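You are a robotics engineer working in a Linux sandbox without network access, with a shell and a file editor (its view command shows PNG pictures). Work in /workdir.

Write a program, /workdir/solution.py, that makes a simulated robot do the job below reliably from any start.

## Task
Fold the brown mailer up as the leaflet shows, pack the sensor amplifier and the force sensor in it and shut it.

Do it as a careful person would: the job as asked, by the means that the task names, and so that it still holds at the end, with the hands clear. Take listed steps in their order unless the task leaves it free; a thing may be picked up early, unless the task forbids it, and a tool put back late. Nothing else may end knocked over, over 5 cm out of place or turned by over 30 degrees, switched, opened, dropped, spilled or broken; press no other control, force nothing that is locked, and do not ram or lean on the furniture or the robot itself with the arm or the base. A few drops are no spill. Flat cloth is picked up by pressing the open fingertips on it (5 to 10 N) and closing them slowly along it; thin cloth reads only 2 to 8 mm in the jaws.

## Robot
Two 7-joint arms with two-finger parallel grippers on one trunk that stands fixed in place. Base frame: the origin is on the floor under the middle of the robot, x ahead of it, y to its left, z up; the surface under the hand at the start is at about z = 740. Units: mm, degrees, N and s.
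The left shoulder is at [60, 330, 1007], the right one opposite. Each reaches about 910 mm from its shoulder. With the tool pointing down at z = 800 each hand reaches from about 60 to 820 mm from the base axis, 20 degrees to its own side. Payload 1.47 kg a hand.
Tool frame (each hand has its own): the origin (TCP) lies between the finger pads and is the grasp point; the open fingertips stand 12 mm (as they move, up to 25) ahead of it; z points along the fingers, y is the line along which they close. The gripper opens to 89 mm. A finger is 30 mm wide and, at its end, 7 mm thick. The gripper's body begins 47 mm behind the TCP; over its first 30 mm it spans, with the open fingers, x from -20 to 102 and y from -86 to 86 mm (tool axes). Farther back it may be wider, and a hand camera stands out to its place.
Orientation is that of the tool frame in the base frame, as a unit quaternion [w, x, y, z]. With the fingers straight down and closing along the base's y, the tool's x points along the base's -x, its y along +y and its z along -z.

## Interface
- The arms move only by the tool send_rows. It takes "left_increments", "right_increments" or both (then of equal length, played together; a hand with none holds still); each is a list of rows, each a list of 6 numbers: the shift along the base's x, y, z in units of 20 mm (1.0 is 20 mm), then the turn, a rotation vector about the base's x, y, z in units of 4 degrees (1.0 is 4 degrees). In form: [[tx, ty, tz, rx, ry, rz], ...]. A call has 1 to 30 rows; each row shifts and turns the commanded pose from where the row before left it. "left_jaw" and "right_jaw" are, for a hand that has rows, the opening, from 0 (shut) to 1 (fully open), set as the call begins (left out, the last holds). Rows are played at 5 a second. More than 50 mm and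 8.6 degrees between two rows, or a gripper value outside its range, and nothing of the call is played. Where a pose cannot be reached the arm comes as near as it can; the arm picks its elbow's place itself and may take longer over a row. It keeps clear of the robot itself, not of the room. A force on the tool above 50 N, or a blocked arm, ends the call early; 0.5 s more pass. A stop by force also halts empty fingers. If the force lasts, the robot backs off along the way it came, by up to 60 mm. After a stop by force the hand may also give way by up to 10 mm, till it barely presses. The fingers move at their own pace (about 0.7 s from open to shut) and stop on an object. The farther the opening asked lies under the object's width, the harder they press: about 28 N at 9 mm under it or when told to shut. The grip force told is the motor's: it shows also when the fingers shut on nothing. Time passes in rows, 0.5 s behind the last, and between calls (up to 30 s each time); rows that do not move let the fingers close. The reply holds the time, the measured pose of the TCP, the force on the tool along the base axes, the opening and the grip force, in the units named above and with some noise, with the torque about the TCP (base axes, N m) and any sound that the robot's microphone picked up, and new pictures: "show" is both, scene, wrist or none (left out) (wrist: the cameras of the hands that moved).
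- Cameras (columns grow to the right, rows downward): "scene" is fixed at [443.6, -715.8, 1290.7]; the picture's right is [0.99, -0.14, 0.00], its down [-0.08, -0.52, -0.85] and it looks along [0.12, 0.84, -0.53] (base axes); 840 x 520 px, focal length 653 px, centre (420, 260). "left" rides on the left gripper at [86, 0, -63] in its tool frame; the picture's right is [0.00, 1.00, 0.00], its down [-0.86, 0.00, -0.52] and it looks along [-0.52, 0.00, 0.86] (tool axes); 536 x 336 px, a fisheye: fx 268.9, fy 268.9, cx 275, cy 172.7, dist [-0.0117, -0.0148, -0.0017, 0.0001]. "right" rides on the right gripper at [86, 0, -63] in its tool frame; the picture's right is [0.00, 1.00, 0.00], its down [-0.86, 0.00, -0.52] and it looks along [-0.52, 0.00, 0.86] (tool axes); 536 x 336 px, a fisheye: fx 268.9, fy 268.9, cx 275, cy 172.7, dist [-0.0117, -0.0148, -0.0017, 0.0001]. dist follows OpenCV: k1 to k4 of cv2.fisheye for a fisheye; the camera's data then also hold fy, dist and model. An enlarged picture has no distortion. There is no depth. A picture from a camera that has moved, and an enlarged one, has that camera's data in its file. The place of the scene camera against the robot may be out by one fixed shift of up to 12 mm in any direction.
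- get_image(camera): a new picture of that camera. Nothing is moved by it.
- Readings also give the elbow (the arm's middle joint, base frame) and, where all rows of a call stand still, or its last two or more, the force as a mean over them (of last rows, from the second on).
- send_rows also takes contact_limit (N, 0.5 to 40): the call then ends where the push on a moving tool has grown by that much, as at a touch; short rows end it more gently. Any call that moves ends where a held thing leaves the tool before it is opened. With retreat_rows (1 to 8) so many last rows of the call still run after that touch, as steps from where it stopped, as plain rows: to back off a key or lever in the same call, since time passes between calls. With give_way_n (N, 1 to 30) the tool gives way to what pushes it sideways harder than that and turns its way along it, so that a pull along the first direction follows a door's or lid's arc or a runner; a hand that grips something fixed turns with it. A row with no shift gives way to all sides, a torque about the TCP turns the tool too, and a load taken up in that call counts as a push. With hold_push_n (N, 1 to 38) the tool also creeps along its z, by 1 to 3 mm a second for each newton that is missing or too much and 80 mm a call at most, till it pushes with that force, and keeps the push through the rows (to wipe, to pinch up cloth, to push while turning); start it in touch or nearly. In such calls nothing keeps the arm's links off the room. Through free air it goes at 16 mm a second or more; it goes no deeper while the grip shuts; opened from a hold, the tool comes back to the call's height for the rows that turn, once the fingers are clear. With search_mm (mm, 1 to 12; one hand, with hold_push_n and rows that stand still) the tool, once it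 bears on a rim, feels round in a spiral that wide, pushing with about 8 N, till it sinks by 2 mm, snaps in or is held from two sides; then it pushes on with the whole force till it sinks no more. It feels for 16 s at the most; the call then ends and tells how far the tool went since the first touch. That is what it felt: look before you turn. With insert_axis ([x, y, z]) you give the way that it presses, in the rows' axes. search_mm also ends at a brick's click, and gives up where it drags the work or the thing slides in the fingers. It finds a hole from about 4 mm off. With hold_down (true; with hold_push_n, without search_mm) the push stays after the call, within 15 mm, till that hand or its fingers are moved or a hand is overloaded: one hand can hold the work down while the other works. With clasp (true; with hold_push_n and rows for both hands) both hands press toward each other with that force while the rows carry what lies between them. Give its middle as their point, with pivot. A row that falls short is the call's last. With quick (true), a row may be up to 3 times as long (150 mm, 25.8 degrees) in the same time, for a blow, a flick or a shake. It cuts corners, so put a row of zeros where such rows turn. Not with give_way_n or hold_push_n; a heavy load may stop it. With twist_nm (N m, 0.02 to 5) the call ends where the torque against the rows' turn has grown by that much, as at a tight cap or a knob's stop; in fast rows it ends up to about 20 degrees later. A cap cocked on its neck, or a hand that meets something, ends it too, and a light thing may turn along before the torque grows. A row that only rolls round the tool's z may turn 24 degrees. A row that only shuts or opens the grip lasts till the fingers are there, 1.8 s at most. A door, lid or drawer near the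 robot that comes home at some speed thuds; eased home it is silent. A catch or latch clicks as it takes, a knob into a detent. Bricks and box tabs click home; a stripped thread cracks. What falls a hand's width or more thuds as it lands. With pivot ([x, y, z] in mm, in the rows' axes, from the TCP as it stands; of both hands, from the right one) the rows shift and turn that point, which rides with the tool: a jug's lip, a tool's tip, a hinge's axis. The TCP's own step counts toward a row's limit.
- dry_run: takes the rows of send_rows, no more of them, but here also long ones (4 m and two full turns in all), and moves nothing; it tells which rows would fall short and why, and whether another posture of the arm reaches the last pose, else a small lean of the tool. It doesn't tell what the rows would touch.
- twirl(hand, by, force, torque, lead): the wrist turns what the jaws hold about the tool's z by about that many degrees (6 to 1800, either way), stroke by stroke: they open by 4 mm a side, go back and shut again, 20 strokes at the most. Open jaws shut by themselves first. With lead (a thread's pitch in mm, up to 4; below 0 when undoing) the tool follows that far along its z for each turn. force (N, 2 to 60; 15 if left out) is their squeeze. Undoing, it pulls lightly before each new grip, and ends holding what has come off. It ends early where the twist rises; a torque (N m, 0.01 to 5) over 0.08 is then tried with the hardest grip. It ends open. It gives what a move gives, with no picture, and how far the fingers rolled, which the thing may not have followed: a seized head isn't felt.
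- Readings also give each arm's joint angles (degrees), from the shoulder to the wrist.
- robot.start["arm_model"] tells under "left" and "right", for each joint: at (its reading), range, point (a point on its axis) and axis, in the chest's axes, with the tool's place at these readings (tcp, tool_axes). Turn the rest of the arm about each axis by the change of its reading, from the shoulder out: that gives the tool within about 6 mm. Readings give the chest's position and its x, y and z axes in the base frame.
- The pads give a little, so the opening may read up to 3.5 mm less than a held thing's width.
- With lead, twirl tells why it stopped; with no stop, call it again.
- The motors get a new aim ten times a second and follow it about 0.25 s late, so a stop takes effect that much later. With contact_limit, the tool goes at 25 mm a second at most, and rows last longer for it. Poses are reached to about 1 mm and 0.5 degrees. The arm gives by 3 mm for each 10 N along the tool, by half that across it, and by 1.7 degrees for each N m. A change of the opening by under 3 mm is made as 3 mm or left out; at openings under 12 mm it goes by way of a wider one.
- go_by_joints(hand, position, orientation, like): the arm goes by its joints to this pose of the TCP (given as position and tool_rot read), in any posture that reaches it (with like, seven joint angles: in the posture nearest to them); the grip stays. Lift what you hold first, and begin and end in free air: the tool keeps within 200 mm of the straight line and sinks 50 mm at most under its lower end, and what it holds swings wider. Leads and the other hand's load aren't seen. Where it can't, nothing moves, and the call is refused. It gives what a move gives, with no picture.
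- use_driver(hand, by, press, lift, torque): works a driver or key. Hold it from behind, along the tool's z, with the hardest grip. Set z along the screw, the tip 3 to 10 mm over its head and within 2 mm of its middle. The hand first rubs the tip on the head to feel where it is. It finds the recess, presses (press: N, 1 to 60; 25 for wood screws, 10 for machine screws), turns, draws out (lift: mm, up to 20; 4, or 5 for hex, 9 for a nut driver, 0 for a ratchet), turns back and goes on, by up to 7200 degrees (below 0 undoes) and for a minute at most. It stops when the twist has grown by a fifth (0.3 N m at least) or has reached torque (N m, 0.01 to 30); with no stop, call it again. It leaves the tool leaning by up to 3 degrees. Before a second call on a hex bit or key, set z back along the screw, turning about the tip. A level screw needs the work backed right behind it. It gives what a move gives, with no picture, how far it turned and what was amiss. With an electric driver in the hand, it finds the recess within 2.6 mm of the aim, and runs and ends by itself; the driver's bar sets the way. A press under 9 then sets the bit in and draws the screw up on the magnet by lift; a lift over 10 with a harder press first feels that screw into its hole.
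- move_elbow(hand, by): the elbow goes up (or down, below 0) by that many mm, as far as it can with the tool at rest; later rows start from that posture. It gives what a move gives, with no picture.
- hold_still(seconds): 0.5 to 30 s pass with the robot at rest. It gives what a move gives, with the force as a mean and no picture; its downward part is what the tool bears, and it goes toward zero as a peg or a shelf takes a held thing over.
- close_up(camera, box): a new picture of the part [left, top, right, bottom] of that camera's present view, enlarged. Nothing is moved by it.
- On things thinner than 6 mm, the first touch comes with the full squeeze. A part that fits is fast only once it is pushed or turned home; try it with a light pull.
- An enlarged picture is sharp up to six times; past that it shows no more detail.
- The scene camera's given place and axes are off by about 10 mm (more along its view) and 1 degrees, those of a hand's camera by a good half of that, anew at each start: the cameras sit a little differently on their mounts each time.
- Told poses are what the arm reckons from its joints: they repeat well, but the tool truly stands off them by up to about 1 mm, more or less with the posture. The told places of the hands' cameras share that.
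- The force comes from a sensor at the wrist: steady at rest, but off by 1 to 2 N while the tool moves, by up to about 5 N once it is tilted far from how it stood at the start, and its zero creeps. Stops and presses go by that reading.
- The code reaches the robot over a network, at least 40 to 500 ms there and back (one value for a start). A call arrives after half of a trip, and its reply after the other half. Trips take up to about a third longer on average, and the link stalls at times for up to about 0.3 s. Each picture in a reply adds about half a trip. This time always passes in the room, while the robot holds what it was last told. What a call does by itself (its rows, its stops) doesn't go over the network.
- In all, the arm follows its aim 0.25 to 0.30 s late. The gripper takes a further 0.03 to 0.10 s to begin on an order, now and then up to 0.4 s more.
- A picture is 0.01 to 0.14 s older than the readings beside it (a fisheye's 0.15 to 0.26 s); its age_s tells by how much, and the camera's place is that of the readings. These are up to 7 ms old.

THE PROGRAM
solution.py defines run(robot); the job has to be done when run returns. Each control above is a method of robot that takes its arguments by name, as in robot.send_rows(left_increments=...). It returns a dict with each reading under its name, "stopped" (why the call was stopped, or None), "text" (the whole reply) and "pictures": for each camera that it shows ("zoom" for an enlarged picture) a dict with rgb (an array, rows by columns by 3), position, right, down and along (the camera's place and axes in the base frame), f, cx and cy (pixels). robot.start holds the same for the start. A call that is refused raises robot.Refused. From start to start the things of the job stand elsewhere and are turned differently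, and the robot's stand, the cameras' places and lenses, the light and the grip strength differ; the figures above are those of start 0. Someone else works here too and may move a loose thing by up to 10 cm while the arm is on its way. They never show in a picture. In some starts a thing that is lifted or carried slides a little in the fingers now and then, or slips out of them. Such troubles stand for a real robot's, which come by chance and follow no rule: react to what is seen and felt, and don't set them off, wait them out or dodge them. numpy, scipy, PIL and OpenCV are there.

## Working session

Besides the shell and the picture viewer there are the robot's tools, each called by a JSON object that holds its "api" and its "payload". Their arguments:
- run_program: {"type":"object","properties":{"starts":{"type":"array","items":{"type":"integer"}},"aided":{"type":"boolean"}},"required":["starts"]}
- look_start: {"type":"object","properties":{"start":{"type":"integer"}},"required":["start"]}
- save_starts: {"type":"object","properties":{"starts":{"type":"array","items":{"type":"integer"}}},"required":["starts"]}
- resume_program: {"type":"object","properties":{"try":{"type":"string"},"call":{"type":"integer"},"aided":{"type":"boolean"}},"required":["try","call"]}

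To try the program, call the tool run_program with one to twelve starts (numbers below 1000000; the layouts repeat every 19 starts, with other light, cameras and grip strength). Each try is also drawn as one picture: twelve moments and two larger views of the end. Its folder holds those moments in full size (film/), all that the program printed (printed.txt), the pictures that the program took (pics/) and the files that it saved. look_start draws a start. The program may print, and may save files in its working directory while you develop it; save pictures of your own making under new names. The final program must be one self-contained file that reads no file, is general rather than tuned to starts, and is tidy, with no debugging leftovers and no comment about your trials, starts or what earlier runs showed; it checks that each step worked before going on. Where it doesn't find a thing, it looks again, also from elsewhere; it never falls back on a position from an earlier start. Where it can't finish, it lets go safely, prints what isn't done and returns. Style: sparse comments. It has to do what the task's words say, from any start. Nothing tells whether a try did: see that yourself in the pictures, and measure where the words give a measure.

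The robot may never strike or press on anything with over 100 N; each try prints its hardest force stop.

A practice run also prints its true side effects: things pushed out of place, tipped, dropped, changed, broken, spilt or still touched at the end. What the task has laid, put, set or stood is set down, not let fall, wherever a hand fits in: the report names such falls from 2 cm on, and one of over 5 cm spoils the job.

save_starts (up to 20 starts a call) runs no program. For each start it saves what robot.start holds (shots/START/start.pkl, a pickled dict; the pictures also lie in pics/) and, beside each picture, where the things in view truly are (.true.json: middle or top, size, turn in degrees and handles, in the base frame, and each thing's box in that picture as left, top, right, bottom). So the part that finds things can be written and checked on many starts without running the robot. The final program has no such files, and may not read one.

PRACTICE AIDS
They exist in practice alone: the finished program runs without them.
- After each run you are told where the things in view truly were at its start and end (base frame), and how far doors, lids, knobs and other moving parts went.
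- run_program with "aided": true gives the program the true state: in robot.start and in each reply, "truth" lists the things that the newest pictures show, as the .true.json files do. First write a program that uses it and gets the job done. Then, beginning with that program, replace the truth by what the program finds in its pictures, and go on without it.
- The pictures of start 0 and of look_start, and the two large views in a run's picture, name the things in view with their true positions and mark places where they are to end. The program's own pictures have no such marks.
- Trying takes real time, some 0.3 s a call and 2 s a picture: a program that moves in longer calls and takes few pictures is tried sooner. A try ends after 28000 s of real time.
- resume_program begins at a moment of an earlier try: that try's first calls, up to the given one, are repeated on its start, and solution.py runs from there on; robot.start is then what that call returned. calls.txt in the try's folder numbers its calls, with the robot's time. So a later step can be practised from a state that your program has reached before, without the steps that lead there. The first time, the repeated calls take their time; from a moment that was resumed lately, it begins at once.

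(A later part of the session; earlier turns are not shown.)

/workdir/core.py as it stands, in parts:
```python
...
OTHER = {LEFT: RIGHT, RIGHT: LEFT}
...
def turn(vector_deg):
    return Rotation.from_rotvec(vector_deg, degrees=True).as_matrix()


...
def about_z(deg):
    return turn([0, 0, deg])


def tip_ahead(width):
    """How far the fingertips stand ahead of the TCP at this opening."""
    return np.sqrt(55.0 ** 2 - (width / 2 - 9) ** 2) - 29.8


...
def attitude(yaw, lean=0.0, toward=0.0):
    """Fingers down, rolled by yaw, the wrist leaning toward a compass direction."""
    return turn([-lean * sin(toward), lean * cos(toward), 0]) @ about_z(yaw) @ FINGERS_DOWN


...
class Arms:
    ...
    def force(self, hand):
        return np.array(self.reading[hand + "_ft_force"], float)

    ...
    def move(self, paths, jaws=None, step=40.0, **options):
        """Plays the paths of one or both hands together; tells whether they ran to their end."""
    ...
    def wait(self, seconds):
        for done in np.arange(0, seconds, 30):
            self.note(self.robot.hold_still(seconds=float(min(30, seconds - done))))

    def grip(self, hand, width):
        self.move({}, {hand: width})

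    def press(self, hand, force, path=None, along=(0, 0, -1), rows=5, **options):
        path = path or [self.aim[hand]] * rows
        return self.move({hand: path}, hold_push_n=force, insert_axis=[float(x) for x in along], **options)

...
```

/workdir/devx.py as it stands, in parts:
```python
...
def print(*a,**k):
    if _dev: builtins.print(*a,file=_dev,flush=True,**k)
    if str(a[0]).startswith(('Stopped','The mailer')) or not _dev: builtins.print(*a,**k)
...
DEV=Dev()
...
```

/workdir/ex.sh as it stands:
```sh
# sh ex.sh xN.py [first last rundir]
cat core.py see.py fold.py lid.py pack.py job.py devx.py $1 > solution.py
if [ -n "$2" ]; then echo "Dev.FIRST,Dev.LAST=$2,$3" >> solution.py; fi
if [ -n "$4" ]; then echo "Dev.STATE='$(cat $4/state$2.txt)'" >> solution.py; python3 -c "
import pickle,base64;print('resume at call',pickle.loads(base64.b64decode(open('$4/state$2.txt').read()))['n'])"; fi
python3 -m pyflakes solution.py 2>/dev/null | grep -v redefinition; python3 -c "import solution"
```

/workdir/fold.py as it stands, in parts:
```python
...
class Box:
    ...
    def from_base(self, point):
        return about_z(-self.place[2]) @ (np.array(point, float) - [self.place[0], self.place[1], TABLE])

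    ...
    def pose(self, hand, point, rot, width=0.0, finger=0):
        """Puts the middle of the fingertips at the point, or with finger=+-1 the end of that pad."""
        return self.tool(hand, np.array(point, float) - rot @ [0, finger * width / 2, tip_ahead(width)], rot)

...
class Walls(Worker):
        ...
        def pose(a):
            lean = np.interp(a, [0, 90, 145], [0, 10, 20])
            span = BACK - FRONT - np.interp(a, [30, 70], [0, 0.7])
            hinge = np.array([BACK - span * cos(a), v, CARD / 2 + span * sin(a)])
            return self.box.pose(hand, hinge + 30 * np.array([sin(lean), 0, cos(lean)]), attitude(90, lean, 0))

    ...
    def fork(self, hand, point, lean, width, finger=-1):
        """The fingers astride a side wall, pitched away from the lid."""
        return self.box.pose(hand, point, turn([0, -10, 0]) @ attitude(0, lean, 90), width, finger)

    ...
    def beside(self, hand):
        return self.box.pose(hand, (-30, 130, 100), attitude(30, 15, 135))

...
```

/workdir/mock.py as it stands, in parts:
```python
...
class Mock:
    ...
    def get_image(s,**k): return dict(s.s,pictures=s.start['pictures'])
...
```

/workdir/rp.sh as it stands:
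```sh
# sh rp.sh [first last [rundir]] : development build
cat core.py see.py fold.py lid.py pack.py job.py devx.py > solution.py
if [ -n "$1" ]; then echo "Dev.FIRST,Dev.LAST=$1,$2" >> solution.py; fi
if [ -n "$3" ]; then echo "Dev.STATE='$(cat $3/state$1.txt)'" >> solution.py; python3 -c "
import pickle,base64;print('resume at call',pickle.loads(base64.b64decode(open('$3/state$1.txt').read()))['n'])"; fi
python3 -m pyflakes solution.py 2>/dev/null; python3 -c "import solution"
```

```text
truly, at the end (base frame, mm): brown mailer inside top [467.0, -57.0, 742.0], turned -89.0 degrees; brown mailer right wall top middle [464.0, -136.0, 799.0], turned to 94.9 degrees (shut 90.0, open 0.0); brown mailer right lid wing middle [465.0, -129.0, 775.0], turned to 90.9 degrees (shut 90.0, open 0.0); brown mailer right outer wall middle [464.0, -138.0, 770.0], turned to 89.6 degrees (shut 90.0, open 0.0); brown mailer right inner wall middle [464.0, -133.0, 770.0], turned to 84.4 degrees (shut 90.0, open 0.0); brown mailer lid middle [463.0, -57.0, 797.0], turned to 91.5 degrees (shut 90.0, open 0.0); brown mailer front wall middle [417.0, -58.0, 769.0], turned to 89.2 degrees (shut 90.0, open 0.0); brown mailer tuck flap middle [419.0, -58.0, 769.0], turned to 88.1 degrees (shut 90.0, open 0.0); brown mailer back wall middle [509.0, -57.0, 770.0], turned to 91.2 degrees (shut 90.0, open 0.0); brown mailer left wall top middle [462.0, 21.0, 799.0], turned to 93.9 degrees (shut 90.0, open 0.0); brown mailer left outer wall middle [462.0, 24.0, 770.0], turned to 89.6 degrees (shut 90.0, open 0.0); brown mailer left lid wing middle [463.0, 16.0, 775.0], turned to 89.0 degrees (shut 90.0, open 0.0); brown mailer left inner wall middle [462.0, 19.0, 770.0], turned to 85.4 degrees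 (shut 90.0, open 0.0); drive cover middle [598.0, -579.0, 749.0], turned -115.0 degrees
truly, parts that move: brown mailer left front ear turns from 90 (shut) to 0 (open) degrees: -0 at the start, -5.2 to 143.4 on the way, 89.4 at the end; brown mailer right inner wall turns from 90 (shut) to 0 (open) degrees: -0 at the start, -0 to 106.4 on the way, 84.4 at the end; brown mailer right wall top turns from 90 (shut) to 0 (open) degrees: -0 at the start, -0 to 96.4 on the way, 94.9 at the end; brown mailer right outer wall turns from 90 (shut) to 0 (open) degrees: -0 at the start, -3.4 to 90.4 on the way, 89.6 at the end; brown mailer right back ear turns from 90 (shut) to 0 (open) degrees: 0 at the start, 0 to 144.6 on the way, 89.4 at the end; brown mailer front wall turns from 90 (shut) to 0 (open) degrees: 0 at the start, -33.6 to 142.2 on the way, 89.2 at the end; brown mailer left wall top turns from 90 (shut) to 0 (open) degrees: -0 at the start, -0 to 101.8 on the way, 93.9 at the end; brown mailer left inner wall turns from 90 (shut) to 0 (open) degrees: -0 at the start, -0 to 107.2 on the way, 85.4 at the end
The mailer is folded, packed and shut.

start 119: the program ran to its end; ended at 672 s after 383 calls; force stops 0; side effects: none; picture: runs/073_start119/film.png
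truly, at the start (base frame, mm): brown mailer middle [491.0, 18.0, 741.0], turned -68.0 degrees; sensor amplifier middle [680.0, 228.0, 748.0], turned 6.0 degrees; brown mailer inside top [495.0, 19.0, 742.0], turned -68.0 degrees; force sensor middle [592.0, -187.0, 749.0], turned 70.0 degrees; brown mailer right front ear middle [461.0, -101.0, 741.0], turned to 0.0 degrees (shut 90.0, open 0.0); brown mailer right outer wall middle [533.0, -84.0, 741.0], turned to 0.0 degrees (shut 90.0, open 0.0); brown mailer right wall top middle [545.0, -113.0, 741.0], turned to -0.0 degrees (shut 90.0, open 0.0); brown mailer right inner wall middle [557.0, -141.0, 741.0], turned to -0.0 degrees (shut 90.0, open 0.0); brown mailer front wall middle [422.0, -11.0, 741.0], turned to -0.0 degrees (shut 90.0, open 0.0); holder base middle [578.0, 600.0, 806.0], turned -90.0 degrees; brown mailer right back ear middle [596.0, -45.0, 741.0], turned to 0.0 degrees (shut 90.0, open 0.0); red bridge middle [528.0, 430.0, 745.0], turned -75.0 degrees; brown mailer back wall middle [561.0, 46.0, 741.0], turned to -0.0 degrees (shut 90.0, open 0.0); brown mailer left front ear middle [386.0, 80.0, 741.0], turned to -0.0 degrees (shut 90.0, open 0.0); brown mailer left outer wall middle [449.0, 119.0, 741.0], turned to -0.0 degrees (shut 90.0, open 0.0); brown mailer right lid wing middle [665.0, -12.0, 741.0], turned to 0.0 degrees (shut 90.0, open 0.0)
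truly, at the end (base frame, mm): brown mailer inside top [468.0, -53.0, 742.0], turned -91.0 degrees; brown mailer right wall top middle [463.0, -132.0, 799.0], turned to 86.2 degrees (shut 90.0, open 0.0); brown mailer right lid wing middle [463.0, -126.0, 775.0], turned to 89.0 degrees (shut 90.0, open 0.0); brown mailer right outer wall middle [463.0, -134.0, 770.0], turned to 89.5 degrees (shut 90.0, open 0.0); brown mailer right inner wall middle [463.0, -129.0, 771.0], turned to 93.0 degrees (shut 90.0, open 0.0); brown mailer lid middle [464.0, -53.0, 797.0], turned to 91.5 degrees (shut 90.0, open 0.0); red bridge middle [528.0, 430.0, 745.0], turned -75.0 degrees; brown mailer front wall middle [418.0, -52.0, 769.0], turned to 89.2 degrees (shut 90.0, open 0.0); brown mailer tuck flap middle [420.0, -52.0, 769.0], turned to 88.1 degrees (shut 90.0, open 0.0); brown mailer left wall top middle [466.0, 25.0, 799.0], turned to 94.2 degrees (shut 90.0, open 0.0); brown mailer back wall middle [509.0, -54.0, 770.0], turned to 91.2 degrees (shut 90.0, open 0.0); brown mailer left outer wall middle [466.0, 28.0, 770.0], turned to 89.6 degrees (shut 90.0, open 0.0); brown mailer left lid wing middle [466.0, 20.0, 775.0], turned to 89.0 degrees (shut 90.0, open 0.0); end cap middle [623.0, 400.0, 747.0], turned -90.0 degrees; end cap middle [623.0, 455.0, 747.0], turned -90.0 degrees; drive cover middle [598.0, -530.0, 749.0], turned -115.0 degrees
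truly, parts that move: brown mailer right front ear turns from 90 (shut) to 0 (open) degrees: 0 at the start, -4.4 to 142.4 on the way, 89.4 at the end; brown mailer right outer wall turns from 90 (shut) to 0 (open) degrees: 0 at the start, -3.1 to 90.4 on the way, 89.5 at the end; brown mailer right wall top turns from 90 (shut) to 0 (open) degrees: -0 at the start, -0 to 87.7 on the way, 86.2 at the end; brown mailer right inner wall turns from 90 (shut) to 0 (open) degrees: -0 at the start, -0 to 106.8 on the way, 93 at the end; brown mailer front wall turns from 90 (shut) to 0 (open) degrees: -0 at the start, -32.6 to 141.7 on the way, 89.2 at the end; brown mailer right back ear turns from 90 (shut) to 0 (open) degrees: 0 at the start, 0 to 143.9 on the way, 89.4 at the end; brown mailer back wall turns from 90 (shut) to 0 (open) degrees: -0 at the start, -0 to 91.3 on the way, 91.2 at the end; brown mailer left front ear turns from 90 (shut) to 0 (open) degrees: -0 at the start, -4.6 to 144.2 on the way, 89.4 at the end
The mailer is folded, packed and shut.

start 120: the program ran to its end; ended at 797 s after 456 calls; force stops 0; side effects: none; picture: runs/073_start120/film.png
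truly, at the start (base frame, mm): brown mailer middle [475.0, -67.0, 741.0], turned -110.0 degrees; sensor amplifier middle [566.0, 207.0, 748.0], turned 20.0 degrees; brown mailer inside top [479.0, -68.0, 742.0], turned -110.0 degrees; force sensor middle [739.0, -210.0, 749.0], turned -99.0 degrees; brown mailer right inner wall middle [418.0, -229.0, 741.0], turned to -0.0 degrees (shut 90.0, open 0.0); brown mailer right wall top middle [428.0, -200.0, 741.0], turned to -0.0 degrees (shut 90.0, open 0.0); brown mailer right outer wall middle [438.0, -170.0, 741.0], turned to -0.0 degrees (shut 90.0, open 0.0); brown mailer left front ear middle [439.0, 50.0, 741.0], turned to -0.0 degrees (shut 90.0, open 0.0); brown mailer left inner wall middle [533.0, 95.0, 741.0], turned to -0.0 degrees (shut 90.0, open 0.0); brown mailer right front ear middle [373.0, -135.0, 741.0], turned to -0.0 degrees (shut 90.0, open 0.0); brown mailer left wall top middle [522.0, 66.0, 741.0], turned to -0.0 degrees (shut 90.0, open 0.0); brown mailer left outer wall middle [512.0, 37.0, 741.0], turned to -0.0 degrees (shut 90.0, open 0.0); brown mailer right back ear middle [511.0, -184.0, 741.0], turned to 0.0 degrees (shut 90.0, open 0.0); brown mailer front wall middle [405.0, -42.0, 741.0], turned to 0.0 degrees (shut 90.0, open 0.0); brown mailer right lid wing middle [584.0, -205.0, 741.0], turned to 0.0 degrees (shut 90.0, open 0.0); brown mailer left back ear middle [577.0, 1.0, 741.0], turned to 0.0 degrees (shut 90.0, open 0.0)
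truly, at the end (base frame, mm): brown mailer inside top [462.0, -49.0, 742.0], turned -91.0 degrees; brown mailer right wall top middle [457.0, -128.0, 799.0], turned to 86.3 degrees (shut 90.0, open 0.0); brown mailer right lid wing middle [457.0, -122.0, 775.0], turned to 89.0 degrees (shut 90.0, open 0.0); brown mailer right outer wall middle [457.0, -130.0, 770.0], turned to 89.5 degrees (shut 90.0, open 0.0); brown mailer right inner wall middle [457.0, -125.0, 771.0], turned to 93.0 degrees (shut 90.0, open 0.0); red bridge middle [528.0, 380.0, 745.0], turned -75.0 degrees; brown mailer lid middle [458.0, -49.0, 797.0], turned to 91.5 degrees (shut 90.0, open 0.0); brown mailer left wall top middle [459.0, 30.0, 799.0], turned to 93.5 degrees (shut 90.0, open 0.0); brown mailer front wall middle [412.0, -48.0, 769.0], turned to 89.2 degrees (shut 90.0, open 0.0); brown mailer tuck flap middle [414.0, -48.0, 769.0], turned to 88.1 degrees (shut 90.0, open 0.0); end cap middle [623.0, 350.0, 747.0], turned -90.0 degrees; brown mailer back wall middle [503.0, -50.0, 770.0], turned to 91.2 degrees (shut 90.0, open 0.0); brown mailer left outer wall middle [459.0, 32.0, 770.0], turned to 89.5 degrees (shut 90.0, open 0.0); brown mailer left lid wing middle [459.0, 24.0, 775.0], turned to 89.4 degrees (shut 90.0, open 0.0); end cap middle [623.0, 405.0, 747.0], turned -90.0 degrees; drive cover middle [598.0, -579.0, 749.0], turned -115.0 degrees
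truly, parts that move: brown mailer right inner wall turns from 90 (shut) to 0 (open) degrees: -0 at the start, -0 to 119.5 on the way, 93 at the end; brown mailer right wall top turns from 90 (shut) to 0 (open) degrees: -0 at the start, -0 to 88.1 on the way, 86.3 at the end; brown mailer right outer wall turns from 90 (shut) to 0 (open) degrees: -0 at the start, -3.4 to 90.4 on the way, 89.5 at the end; brown mailer left front ear turns from 90 (shut) to 0 (open) degrees: -0 at the start, -3.8 to 143.7 on the way, 89.4 at the end; brown mailer left inner wall turns from 90 (shut) to 0 (open) degrees: -0 at the start, -0 to 106.5 on the way, 85.8 at the end; brown mailer right front ear turns from 90 (shut) to 0 (open) degrees: -0 at the start, -3.6 to 144.6 on the way, 89.4 at the end; brown mailer left wall top turns from 90 (shut) to 0 (open) degrees: -0 at the start, -0 to 103.7 on the way, 93.5 at the end; brown mailer left outer wall turns from 90 (shut) to 0 (open) degrees: -0 at the start, -3.2 to 90.4 on the way, 89.5 at the end
The mailer is folded, packed and shut.

start 121: the program ran to its end; ended at 725 s after 420 calls; force stops 0; side effects: none; picture: runs/073_start121/film.png
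truly, at the start (base frame, mm): brown mailer middle [449.0, -135.0, 741.0], turned -122.0 degrees; sensor amplifier middle [647.0, 141.0, 748.0], turned -178.0 degrees; brown mailer inside top [452.0, -137.0, 742.0], turned -122.0 degrees; force sensor middle [663.0, -288.0, 750.0], turned -151.0 degrees; brown mailer right back ear middle [459.0, -257.0, 741.0], turned to 0.0 degrees (shut 90.0, open 0.0); brown mailer right wall top middle [374.0, -255.0, 741.0], turned to -0.0 degrees (shut 90.0, open 0.0); brown mailer right outer wall middle [391.0, -229.0, 741.0], turned to 0.0 degrees (shut 90.0, open 0.0); brown mailer right inner wall middle [358.0, -281.0, 741.0], turned to -0.0 degrees (shut 90.0, open 0.0); brown mailer right lid wing middle [526.0, -294.0, 741.0], turned to 0.0 degrees (shut 90.0, open 0.0); brown mailer right front ear middle [335.0, -180.0, 741.0], turned to -0.0 degrees (shut 90.0, open 0.0); brown mailer back wall middle [512.0, -175.0, 741.0], turned to 0.0 degrees (shut 90.0, open 0.0); brown mailer lid middle [575.0, -214.0, 741.0], turned to 0.0 degrees (shut 90.0, open 0.0); holder base middle [528.0, 500.0, 806.0], turned -90.0 degrees; brown mailer front wall middle [385.0, -96.0, 741.0], turned to -0.0 degrees (shut 90.0, open 0.0); brown mailer tuck flap middle [635.0, -251.0, 741.0], turned to -0.0 degrees (shut 90.0, open 0.0); brown mailer left back ear middle [563.0, -90.0, 741.0], turned to 0.0 degrees (shut 90.0, open 0.0)
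truly, at the end (base frame, mm): brown mailer inside top [467.0, -79.0, 742.0], turned -87.0 degrees; brown mailer right wall top middle [468.0, -158.0, 799.0], turned to 86.7 degrees (shut 90.0, open 0.0); brown mailer right lid wing middle [468.0, -152.0, 775.0], turned to 89.5 degrees (shut 90.0, open 0.0); brown mailer right outer wall middle [468.0, -160.0, 770.0], turned to 89.5 degrees (shut 90.0, open 0.0); brown mailer right inner wall middle [467.0, -155.0, 771.0], turned to 92.6 degrees (shut 90.0, open 0.0); brown mailer lid middle [463.0, -79.0, 797.0], turned to 91.5 degrees (shut 90.0, open 0.0); brown mailer front wall middle [417.0, -82.0, 769.0], turned to 89.2 degrees (shut 90.0, open 0.0); brown mailer tuck flap middle [419.0, -82.0, 769.0], turned to 88.1 degrees (shut 90.0, open 0.0); brown mailer back wall middle [509.0, -77.0, 770.0], turned to 91.2 degrees (shut 90.0, open 0.0); brown mailer left wall top middle [459.0, -1.0, 799.0], turned to 94.4 degrees (shut 90.0, open 0.0); brown mailer left lid wing middle [460.0, -6.0, 775.0], turned to 89.0 degrees (shut 90.0, open 0.0); holder base middle [528.0, 500.0, 806.0], turned -90.0 degrees; brown mailer left inner wall middle [459.0, -4.0, 770.0], turned to 84.9 degrees (shut 90.0, open 0.0); brown mailer left outer wall middle [459.0, 2.0, 770.0], turned to 89.6 degrees (shut 90.0, open 0.0); holder leaflet middle [787.0, 500.0, 873.0], turned -90.0 degrees; drive cover middle [548.0, -629.0, 749.0], turned -115.0 degrees
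truly, parts that move: brown mailer right back ear turns from 90 (shut) to 0 (open) degrees: 0 at the start, 0 to 146.1 on the way, 89.4 at the end; brown mailer right wall top turns from 90 (shut) to 0 (open) degrees: -0 at the start, -0 to 87.8 on the way, 86.7 at the end; brown mailer right outer wall turns from 90 (shut) to 0 (open) degrees: 0 at the start, -3.2 to 90.4 on the way, 89.5 at the end; brown mailer right inner wall turns from 90 (shut) to 0 (open) degrees: -0 at the start, -0 to 103.7 on the way, 92.6 at the end; brown mailer right lid wing turns from 90 (shut) to 0 (open) degrees: 0 at the start, -0.3 to 154.2 on the way, 89.5 at the end; brown mailer right front ear turns from 90 (shut) to 0 (open) degrees: -0 at the start, -4.4 to 144.1 on the way, 89.4 at the end; brown mailer back wall turns from 90 (shut) to 0 (open) degrees: 0 at the start, 0 to 91.3 on the way, 91.2 at the end; brown mailer lid turns from 90 (shut) to 0 (open) degrees: 0 at the start, -1.3 to 91.5 on the way, 91.5 at the end
The mailer is folded, packed and shut.
```

```bash
cd /workdir; ls runs/073_start114 | head; head -c 1500 runs/073_start114/calls.txt; echo; grep -n "contact_limit" runs/073_start114/calls.txt | cut -c1-260 | head -40
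```

```text
calls.txt
film
film.png
pics
printed.txt
solution.py
1 2.0 s go_by_joints
2 4.1 s go_by_joints
3 6.9 s send_rows
4 8.2 s hold_still
5 8.3 s get_image
6 8.5 s get_image
7 9.8 s send_rows
8 11.1 s hold_still
9 11.2 s get_image
10 11.4 s get_image
11 15.0 s send_rows
12 16.2 s hold_still
13 16.3 s get_image
14 16.5 s get_image
15 19.8 s send_rows
16 21.0 s hold_still
17 21.1 s get_image
18 21.3 s get_image
19 24.7 s send_rows
20 30.8 s send_rows
21 36.7 s send_rows
22 37.9 s hold_still
23 38.0 s get_image
24 39.5 s send_rows
25 41.1 s send_rows
26 43.0 s send_rows
27 44.2 s hold_still
28 44.3 s get_image
29 45.5 s send_rows
30 46.8 s send_rows
31 48.0 s hold_still
32 48.1 s get_image
33 49.1 s send_rows
34 51.3 s send_rows
35 52.3 s send_rows
36 53.8 s send_rows
37 55.5 s send_rows
38 57.9 s go_by_joints
39 60.6 s go_by_joints
40 63.5 s send_rows
41 64.7 s hold_still
42 64.8 s get_image
43 65.0 s get_image
44 67.2 s send_rows
45 68.4 s hold_still
46 68.5 s get_image
47 68.7 s get_image
48 73.2 s send_rows
49 74.4 s hold_still
50 74.5 s get_image
51 74.7 s get_image
52 77.9 s send_rows
53 79.1 s hold_still
54 79.2 s get_image
55 79.4 s get_image
56 83.1 s send_rows
57 86.4 s send_rows
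58 92.0 s send_rows
59 93.1 s send_rows
60 94.5 s send_rows
61 96.0 s send_rows
62 101.5 s send_rows
63 102.5 s send_rows
64 103.8 s send_rows
65 105.4 s go_by_joints
66 106.9 s go_by_joints
67 109.8 s send_rows
68 111.0 s hold_still
69 111.1 s get_image
70 111.3 s get_image
71 113.5 s send_rows
72 114.7 s hold_still
73 114.8 s get_image
74 115.0 s ge
```

View /workdir/runs/073_start114/film.png

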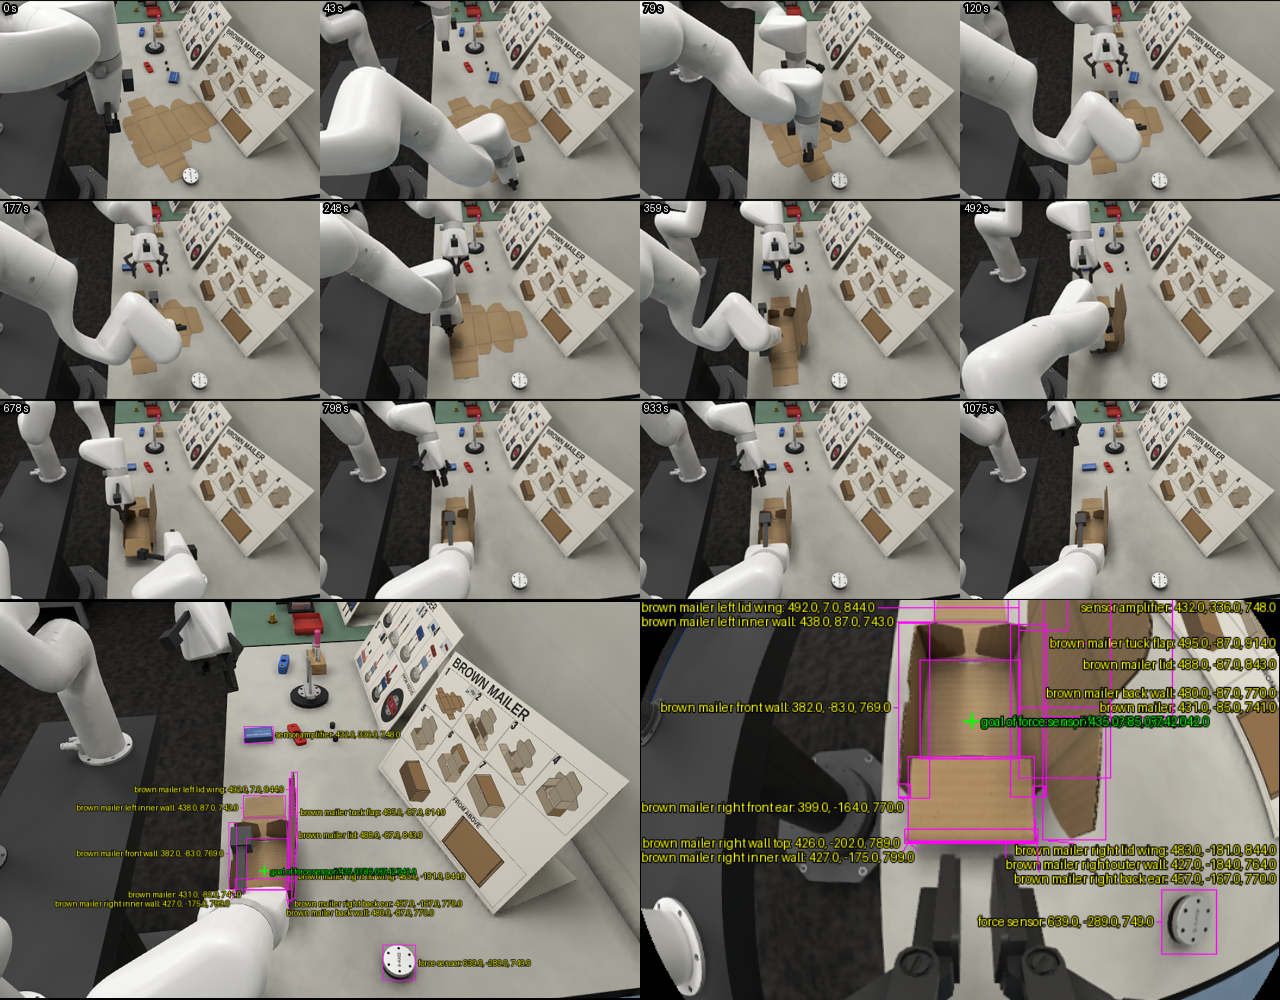

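```bash
cd /workdir && cat devx.py
```

```text
np.set_printoptions(precision=1, suppress=True, linewidth=200)
from scipy.spatial import cKDTree
def short(n):
    return n[13:].replace('left ', 'L').replace('right ', 'R').replace(' wall', '').replace('wall ', '').replace('front ear', 'fe').replace('back ear', 'be').replace('lid wing', 'wing').replace(' flap', '')
FIX={'front wall':(-46,0),'back wall':(46.2,0),'left outer wall':(0,80.7),'right outer wall':(0,-80.7)}
def hand_points(w):
    t=tip_ahead(w);B=[((-20,20),(-50,50),(-80,-47)),((-37,37),(-50,50),(-165,-80)),((-57,-30),(-16,16),(-122,-77)),((79,105),(-13,13),(-93,-67)),((-42,42),(-42,42),(-290,-165))]
    for s in (1,-1):
        for x,a,b,d0,d1 in ((14,0,6.5,0,39),(9,0,12.5,7,42),(14,0,18,42,55),(14,10,50,60,72)):
            B.append(((-x,x),sorted((s*(w/2+a),s*(w/2+b))),(t-d1,t-d0)))
    return np.vstack([np.stack(np.meshgrid(*[np.linspace(a,b,2+int((b-a)/14)) for a,b in box]),-1).reshape(-1,3) for box in B])
FIX.update({'lid':(104.2,0)})
import builtins
_dev=open('dev.txt','w') if __name__!='solution' or not __import__('os').path.exists('rp.sh') else None
def print(*a,**k):
    if _dev: builtins.print(*a,file=_dev,flush=True,**k)
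    if str(a[0]).startswith(('Stopped','The mailer')) or not _dev: builtins.print(*a,**k)
class Dev:
    FIRST,LAST,STATE=0,9,None
    def attach(s,robot,job):
        import json
        s.r=robot;s.job=job;s.a=arms=job.arms;s.box=job.box;s.T={};s.fresh={};s.gap=s.slack=s.near=999;s.n=0;s.log=open('log.txt','w');s.jl=open('joints.txt','w')
        s.aided='truth' in robot.start;s.Refused=robot.Refused
        for n in('send_rows','hold_still','get_image','go_by_joints','move_elbow'):
            def wrap(n):
                f=getattr(robot,n)
                def g(**k):
                    rep=f(**k);s.n+=1
                    if n=='send_rows': s.jl.write(json.dumps([s.n,rep['left_joint angles'],rep['right_joint angles'],rep['left_elbow'],rep['right_elbow']])+'\n');s.jl.flush()
                    if n=='get_image':
                        for t in rep.get('truth') or []: s.T[t['name']]=t;s.fresh[t['name']]=t
                    else:
                        if n!='hold_still': s.fresh={}
                        extra=[l[:110] for l in rep['text'].split('\n') if l and 'stops so far' not in l and 'trunk or arm so far' not in l and not l.startswith(('left_','right_','clock','chest','left joints','right joints'))]
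                        if extra: print('  #%d'%s.n,' | '.join(extra).replace('; the commanded pose is now the measured one','').replace('stopped in ',''))
                    return rep
                return g
            setattr(s,n,wrap(n))
        arms.robot=s
        om=arms.move
        def move(paths,jaws=None,**k):
            s.check(paths,jaws or {})
            ok=om(paths,jaws,**k)
            if not ok and 'contact_limit' not in k : print('  !! #%d'%s.n,list(paths),(arms.reading['stopped'] or 'astray')[:100],[(arms.pose(h)[0]-(p[-1] if isinstance(p,list) else p)[0]) for h,p in paths.items()])
            return ok
        arms.move=move
    def steps(s,steps):
        import pickle,base64
        job=s.job
        if s.STATE:
            st=pickle.loads(base64.b64decode(s.STATE));job.box.place,job.box.folds=st['place'],st['folds']
            for h in SIDE: job.eyes.mounts[h][:]=st['mounts'][h]
            for i,p in zip(job.items,st['spots']): i.spot=p
            job.arms.aim=st['aim'];s.n=st['n']
            if st['edge']: job.table=type('T',(),dict(zip(('front_edge','right_edge'),np.r_[st['edge'],-265])))
        def wrap(k,name,f):
            def g():
                st=dict(place=job.box.place,folds=job.box.folds,mounts=job.eyes.mounts,spots=[i.spot for i in job.items],aim=job.arms.aim,edge=job.table and (job.table.front_edge,job.table.right_edge),n=s.n)
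                open('state%d.txt'%k,'wb').write(base64.b64encode(pickle.dumps(st)))
                print('== %d %s #%d t%.0f'%(k,f.__name__,s.n,s.a.reading['clock']),'gap %.0f slack %.0f'%(s.gap,s.slack));s.gap=s.slack=999
                f()
            return name,g
        return [wrap(k,*x) for k,x in enumerate(steps)][s.FIRST:s.LAST+1]
    def check(s,paths,jaws):
        if not paths: return
        P=s.a.subdivide({h:p if isinstance(p,list) else [p] for h,p in paths.items()},40)
        H={h:hand_points(jaws.get(h,s.a.width(h))) for h in SIDE}
        for i in range(len(list(P.values())[0])):
            q={h:P[h][i] if h in P else s.a.aim[h] for h in SIDE}
            if np.linalg.norm(q[LEFT][0]-q[RIGHT][0])<330:
                W={h:H[h]@q[h][1].T+q[h][0] for h in SIDE}
                s.gap=min(s.gap,cKDTree(W[LEFT]).query(W[RIGHT],distance_upper_bound=100)[0].min()+s.n*1e-6)
                if s.gap<12 and getattr(s,'warned',0)!=s.n and abs(s.gap-cKDTree(W[LEFT]).query(W[RIGHT])[0].min())<.01: s.warned=s.n;print('  gap #%d row %d %.0f'%(s.n+1,i,s.gap),list(P))
            for h in P: s.slack=min(s.slack,spare_reach(h,q[h]))
    def true_place(s):
        A=[];B=[];m=s.fresh.get('brown mailer')
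        for t in s.fresh.values():
            n=t['name'][13:]
            if n in FIX and (n!='lid' or 'back' not in s.box.folds): A.append(FIX[n]);B.append(t['pivot'][:2])
        if m is None: return np.full(3,np.nan)
        A=np.array(A+[(0,0)],float);B=np.array(B+[m['centre'][:2]],float);a=(m['yaw']+180)%180-90
        if len(A)>2:
            x=A-A.mean(0);y=B-B.mean(0)
            a=np.clip((a+np.degrees(np.arctan2((x[:,0]*y[:,1]-x[:,1]*y[:,0]).sum(),(x*y).sum())))/2,a-.5,a+.5)
        return np.r_[(B-A@about_z(a)[:2,:2].T).mean(0),a]
    def compare(s,place,folds,free,share,views=None):
        import json
        t=s.true_place();A={t['name'][13:].replace(' wall','').replace(' flap','').replace('lid wing','wing'):t['now'] for t in s.fresh.values() if 'now' in t}
        print('#%d'%s.n,place,'err',place-t if s.aided else '','q%.2f'%share,' '.join('%s %.0f'%(n,folds[n])+('/%.0f'%A[n] if n in A else '') for n in free))
        s.log.write(json.dumps(dict(n=s.n,place=list(place),folds=folds,true=list(t),angles=A,prior=[list(s.box.place),s.box.folds],mounts={h:list(m) for h,m in s.job.eyes.mounts.items()}))+'\n');s.log.flush()
        new={short('brown mailer '+n):round(a) for n,a in A.items() if n not in free}
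        old=getattr(s,'old',{});ch={n:a for n,a in new.items() if abs(a-old.get(n,0))>1.5};s.old={**old,**ch}
        if ch: print('    ',' '.join('%s %d'%x for x in sorted(ch.items())))
    def item(s,item):
        t=s.T.get(item.name)
        print('   ',item.name[:6],item.spot,(item.spot-[*t['centre'][:2],0 if item.round else item.spot[2]-((item.spot[2]-t['yaw']+90)%180-90)]) if t and item.spot is not None else '')
    def held(s,item,seen,aim):
        t=s.fresh.get(item.name)
        print('    held',None if seen is None else seen-aim,t and (np.array(t['centre'][:2])-aim[:2],t['tilt']))
    def say(s,*a): print('   ',*a)
    def show(s,tag='',hands=(LEFT,RIGHT)):
        o=[]
        for h in hands:
            p,R=s.a.pose(h);w=s.a.width(h);q=s.box.from_base(p+tip_ahead(w)*R[:,2])
            if q[2]<130: o.append('%s %s F%s w%.1f'%(h[0].upper(),q,about_z(-s.box.place[2])@s.a.force(h),w))
        print('  ',tag,*[' '.join(x.split()) for x in o])
DEV=Dev()
def ang(tag,hand,names=('outer wall','wall top','inner wall')):
    s=DEV;s.fresh={};want=['brown mailer '+hand+' '+n for n in names]+['brown mailer back wall']
    for c in (OTHER[hand],'scene',hand):
        s.get_image(camera=c)
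        if all(w in s.fresh for w in want[:-1]): break
    p,R=s.a.pose(hand);w=s.a.width(hand);q=s.box.from_base(p+tip_ahead(w)*R[:,2])
    print('  ',tag,[s.fresh[w]['now'] if w in s.fresh else None for w in want],q,'F',about_z(-s.box.place[2])@s.a.force(hand),'w',w,'g',s.a.reading[hand+'_grasp_force'])
```

```bash
cd /workdir
cat > x15.py <<'E'
NAMES=lambda hand:[hand+' '+n for n in ('outer wall','wall top','inner wall')]+['back wall','front wall']
def angs(tag,hand,names,cams=None):
    s=DEV;s.fresh={};want=['brown mailer '+n for n in names]
    for c in cams or (OTHER[hand],'scene',hand):
        s.get_image(camera=c)
        if all(w in s.fresh for w in want[:4]): break
    p,R=s.a.pose(hand);w=s.a.width(hand);q=s.box.from_base(p+tip_ahead(w)*R[:,2])
    m=s.fresh.get('brown mailer')
    print('  #%d'%s.n,tag,[s.fresh[w]['now'] if w in s.fresh else None for w in want],q,'F',about_z(-s.box.place[2])@s.a.force(hand),'w',w,'g',s.a.reading[hand+'_grasp_force'],m and (m['centre'],m['tilt']))
def pinch_side(self,hand,by_ears=False):
    arms=self.arms
    A=lambda tag: angs(tag,hand,NAMES(hand))
    def pinch(u,z,pitch,width=6):
        return self.box.pose(hand,(u,78,z),turn([0,-pitch,0])@attitude(0),width)
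    for v, z, lean, width in ((37, 46, 16, 50), (42, 30, 8, 43), (50, 18, 2, 33), (58, 13, 0, 24)):
        arms.move({hand: self.fork(hand, (0, v, z), lean, width)}, {hand: width}, step=10)
    arms.move({hand: pinch(0,14,10)}, {hand: 0})
    arms.wait(0.5)
    A('pinched')
    arms.grip(hand,9)
    A('w9')
    arms.move({hand:[pinch(10,26,20,9),pinch(27,27,40,9)]},step=8)
    A('pitched')
    arms.move({hand:pinch(27,9,40,9)},step=3,contact_limit=5)
    A('touch')
    arms.press(hand,10,rows=4);A('10 open')
    arms.move({},{hand:0},hold_push_n=10,insert_axis=[0,0,-1.]);A('10 shut')
    for f in (20,28,36):
        arms.press(hand,f,rows=6);A(str(f))
    arms.press(hand,3,rows=4)
    arms.grip(hand,20)
    arms.move({hand:[pinch(22,35,35,20),self.fork(hand, (-3, 78.2, 72), 0, 20, 0), self.beside(hand)]})
    A('after')
    DEV.c2=getattr(DEV,'c2',0)+1
    if DEV.c2==2: raise SystemExit
Walls.pinch_side=pinch_side
def run(robot,run=run):
    try: run(robot)
    except SystemExit: pass
E
sh ex.sh x15.py 0 3
```

```text
(no output)
```

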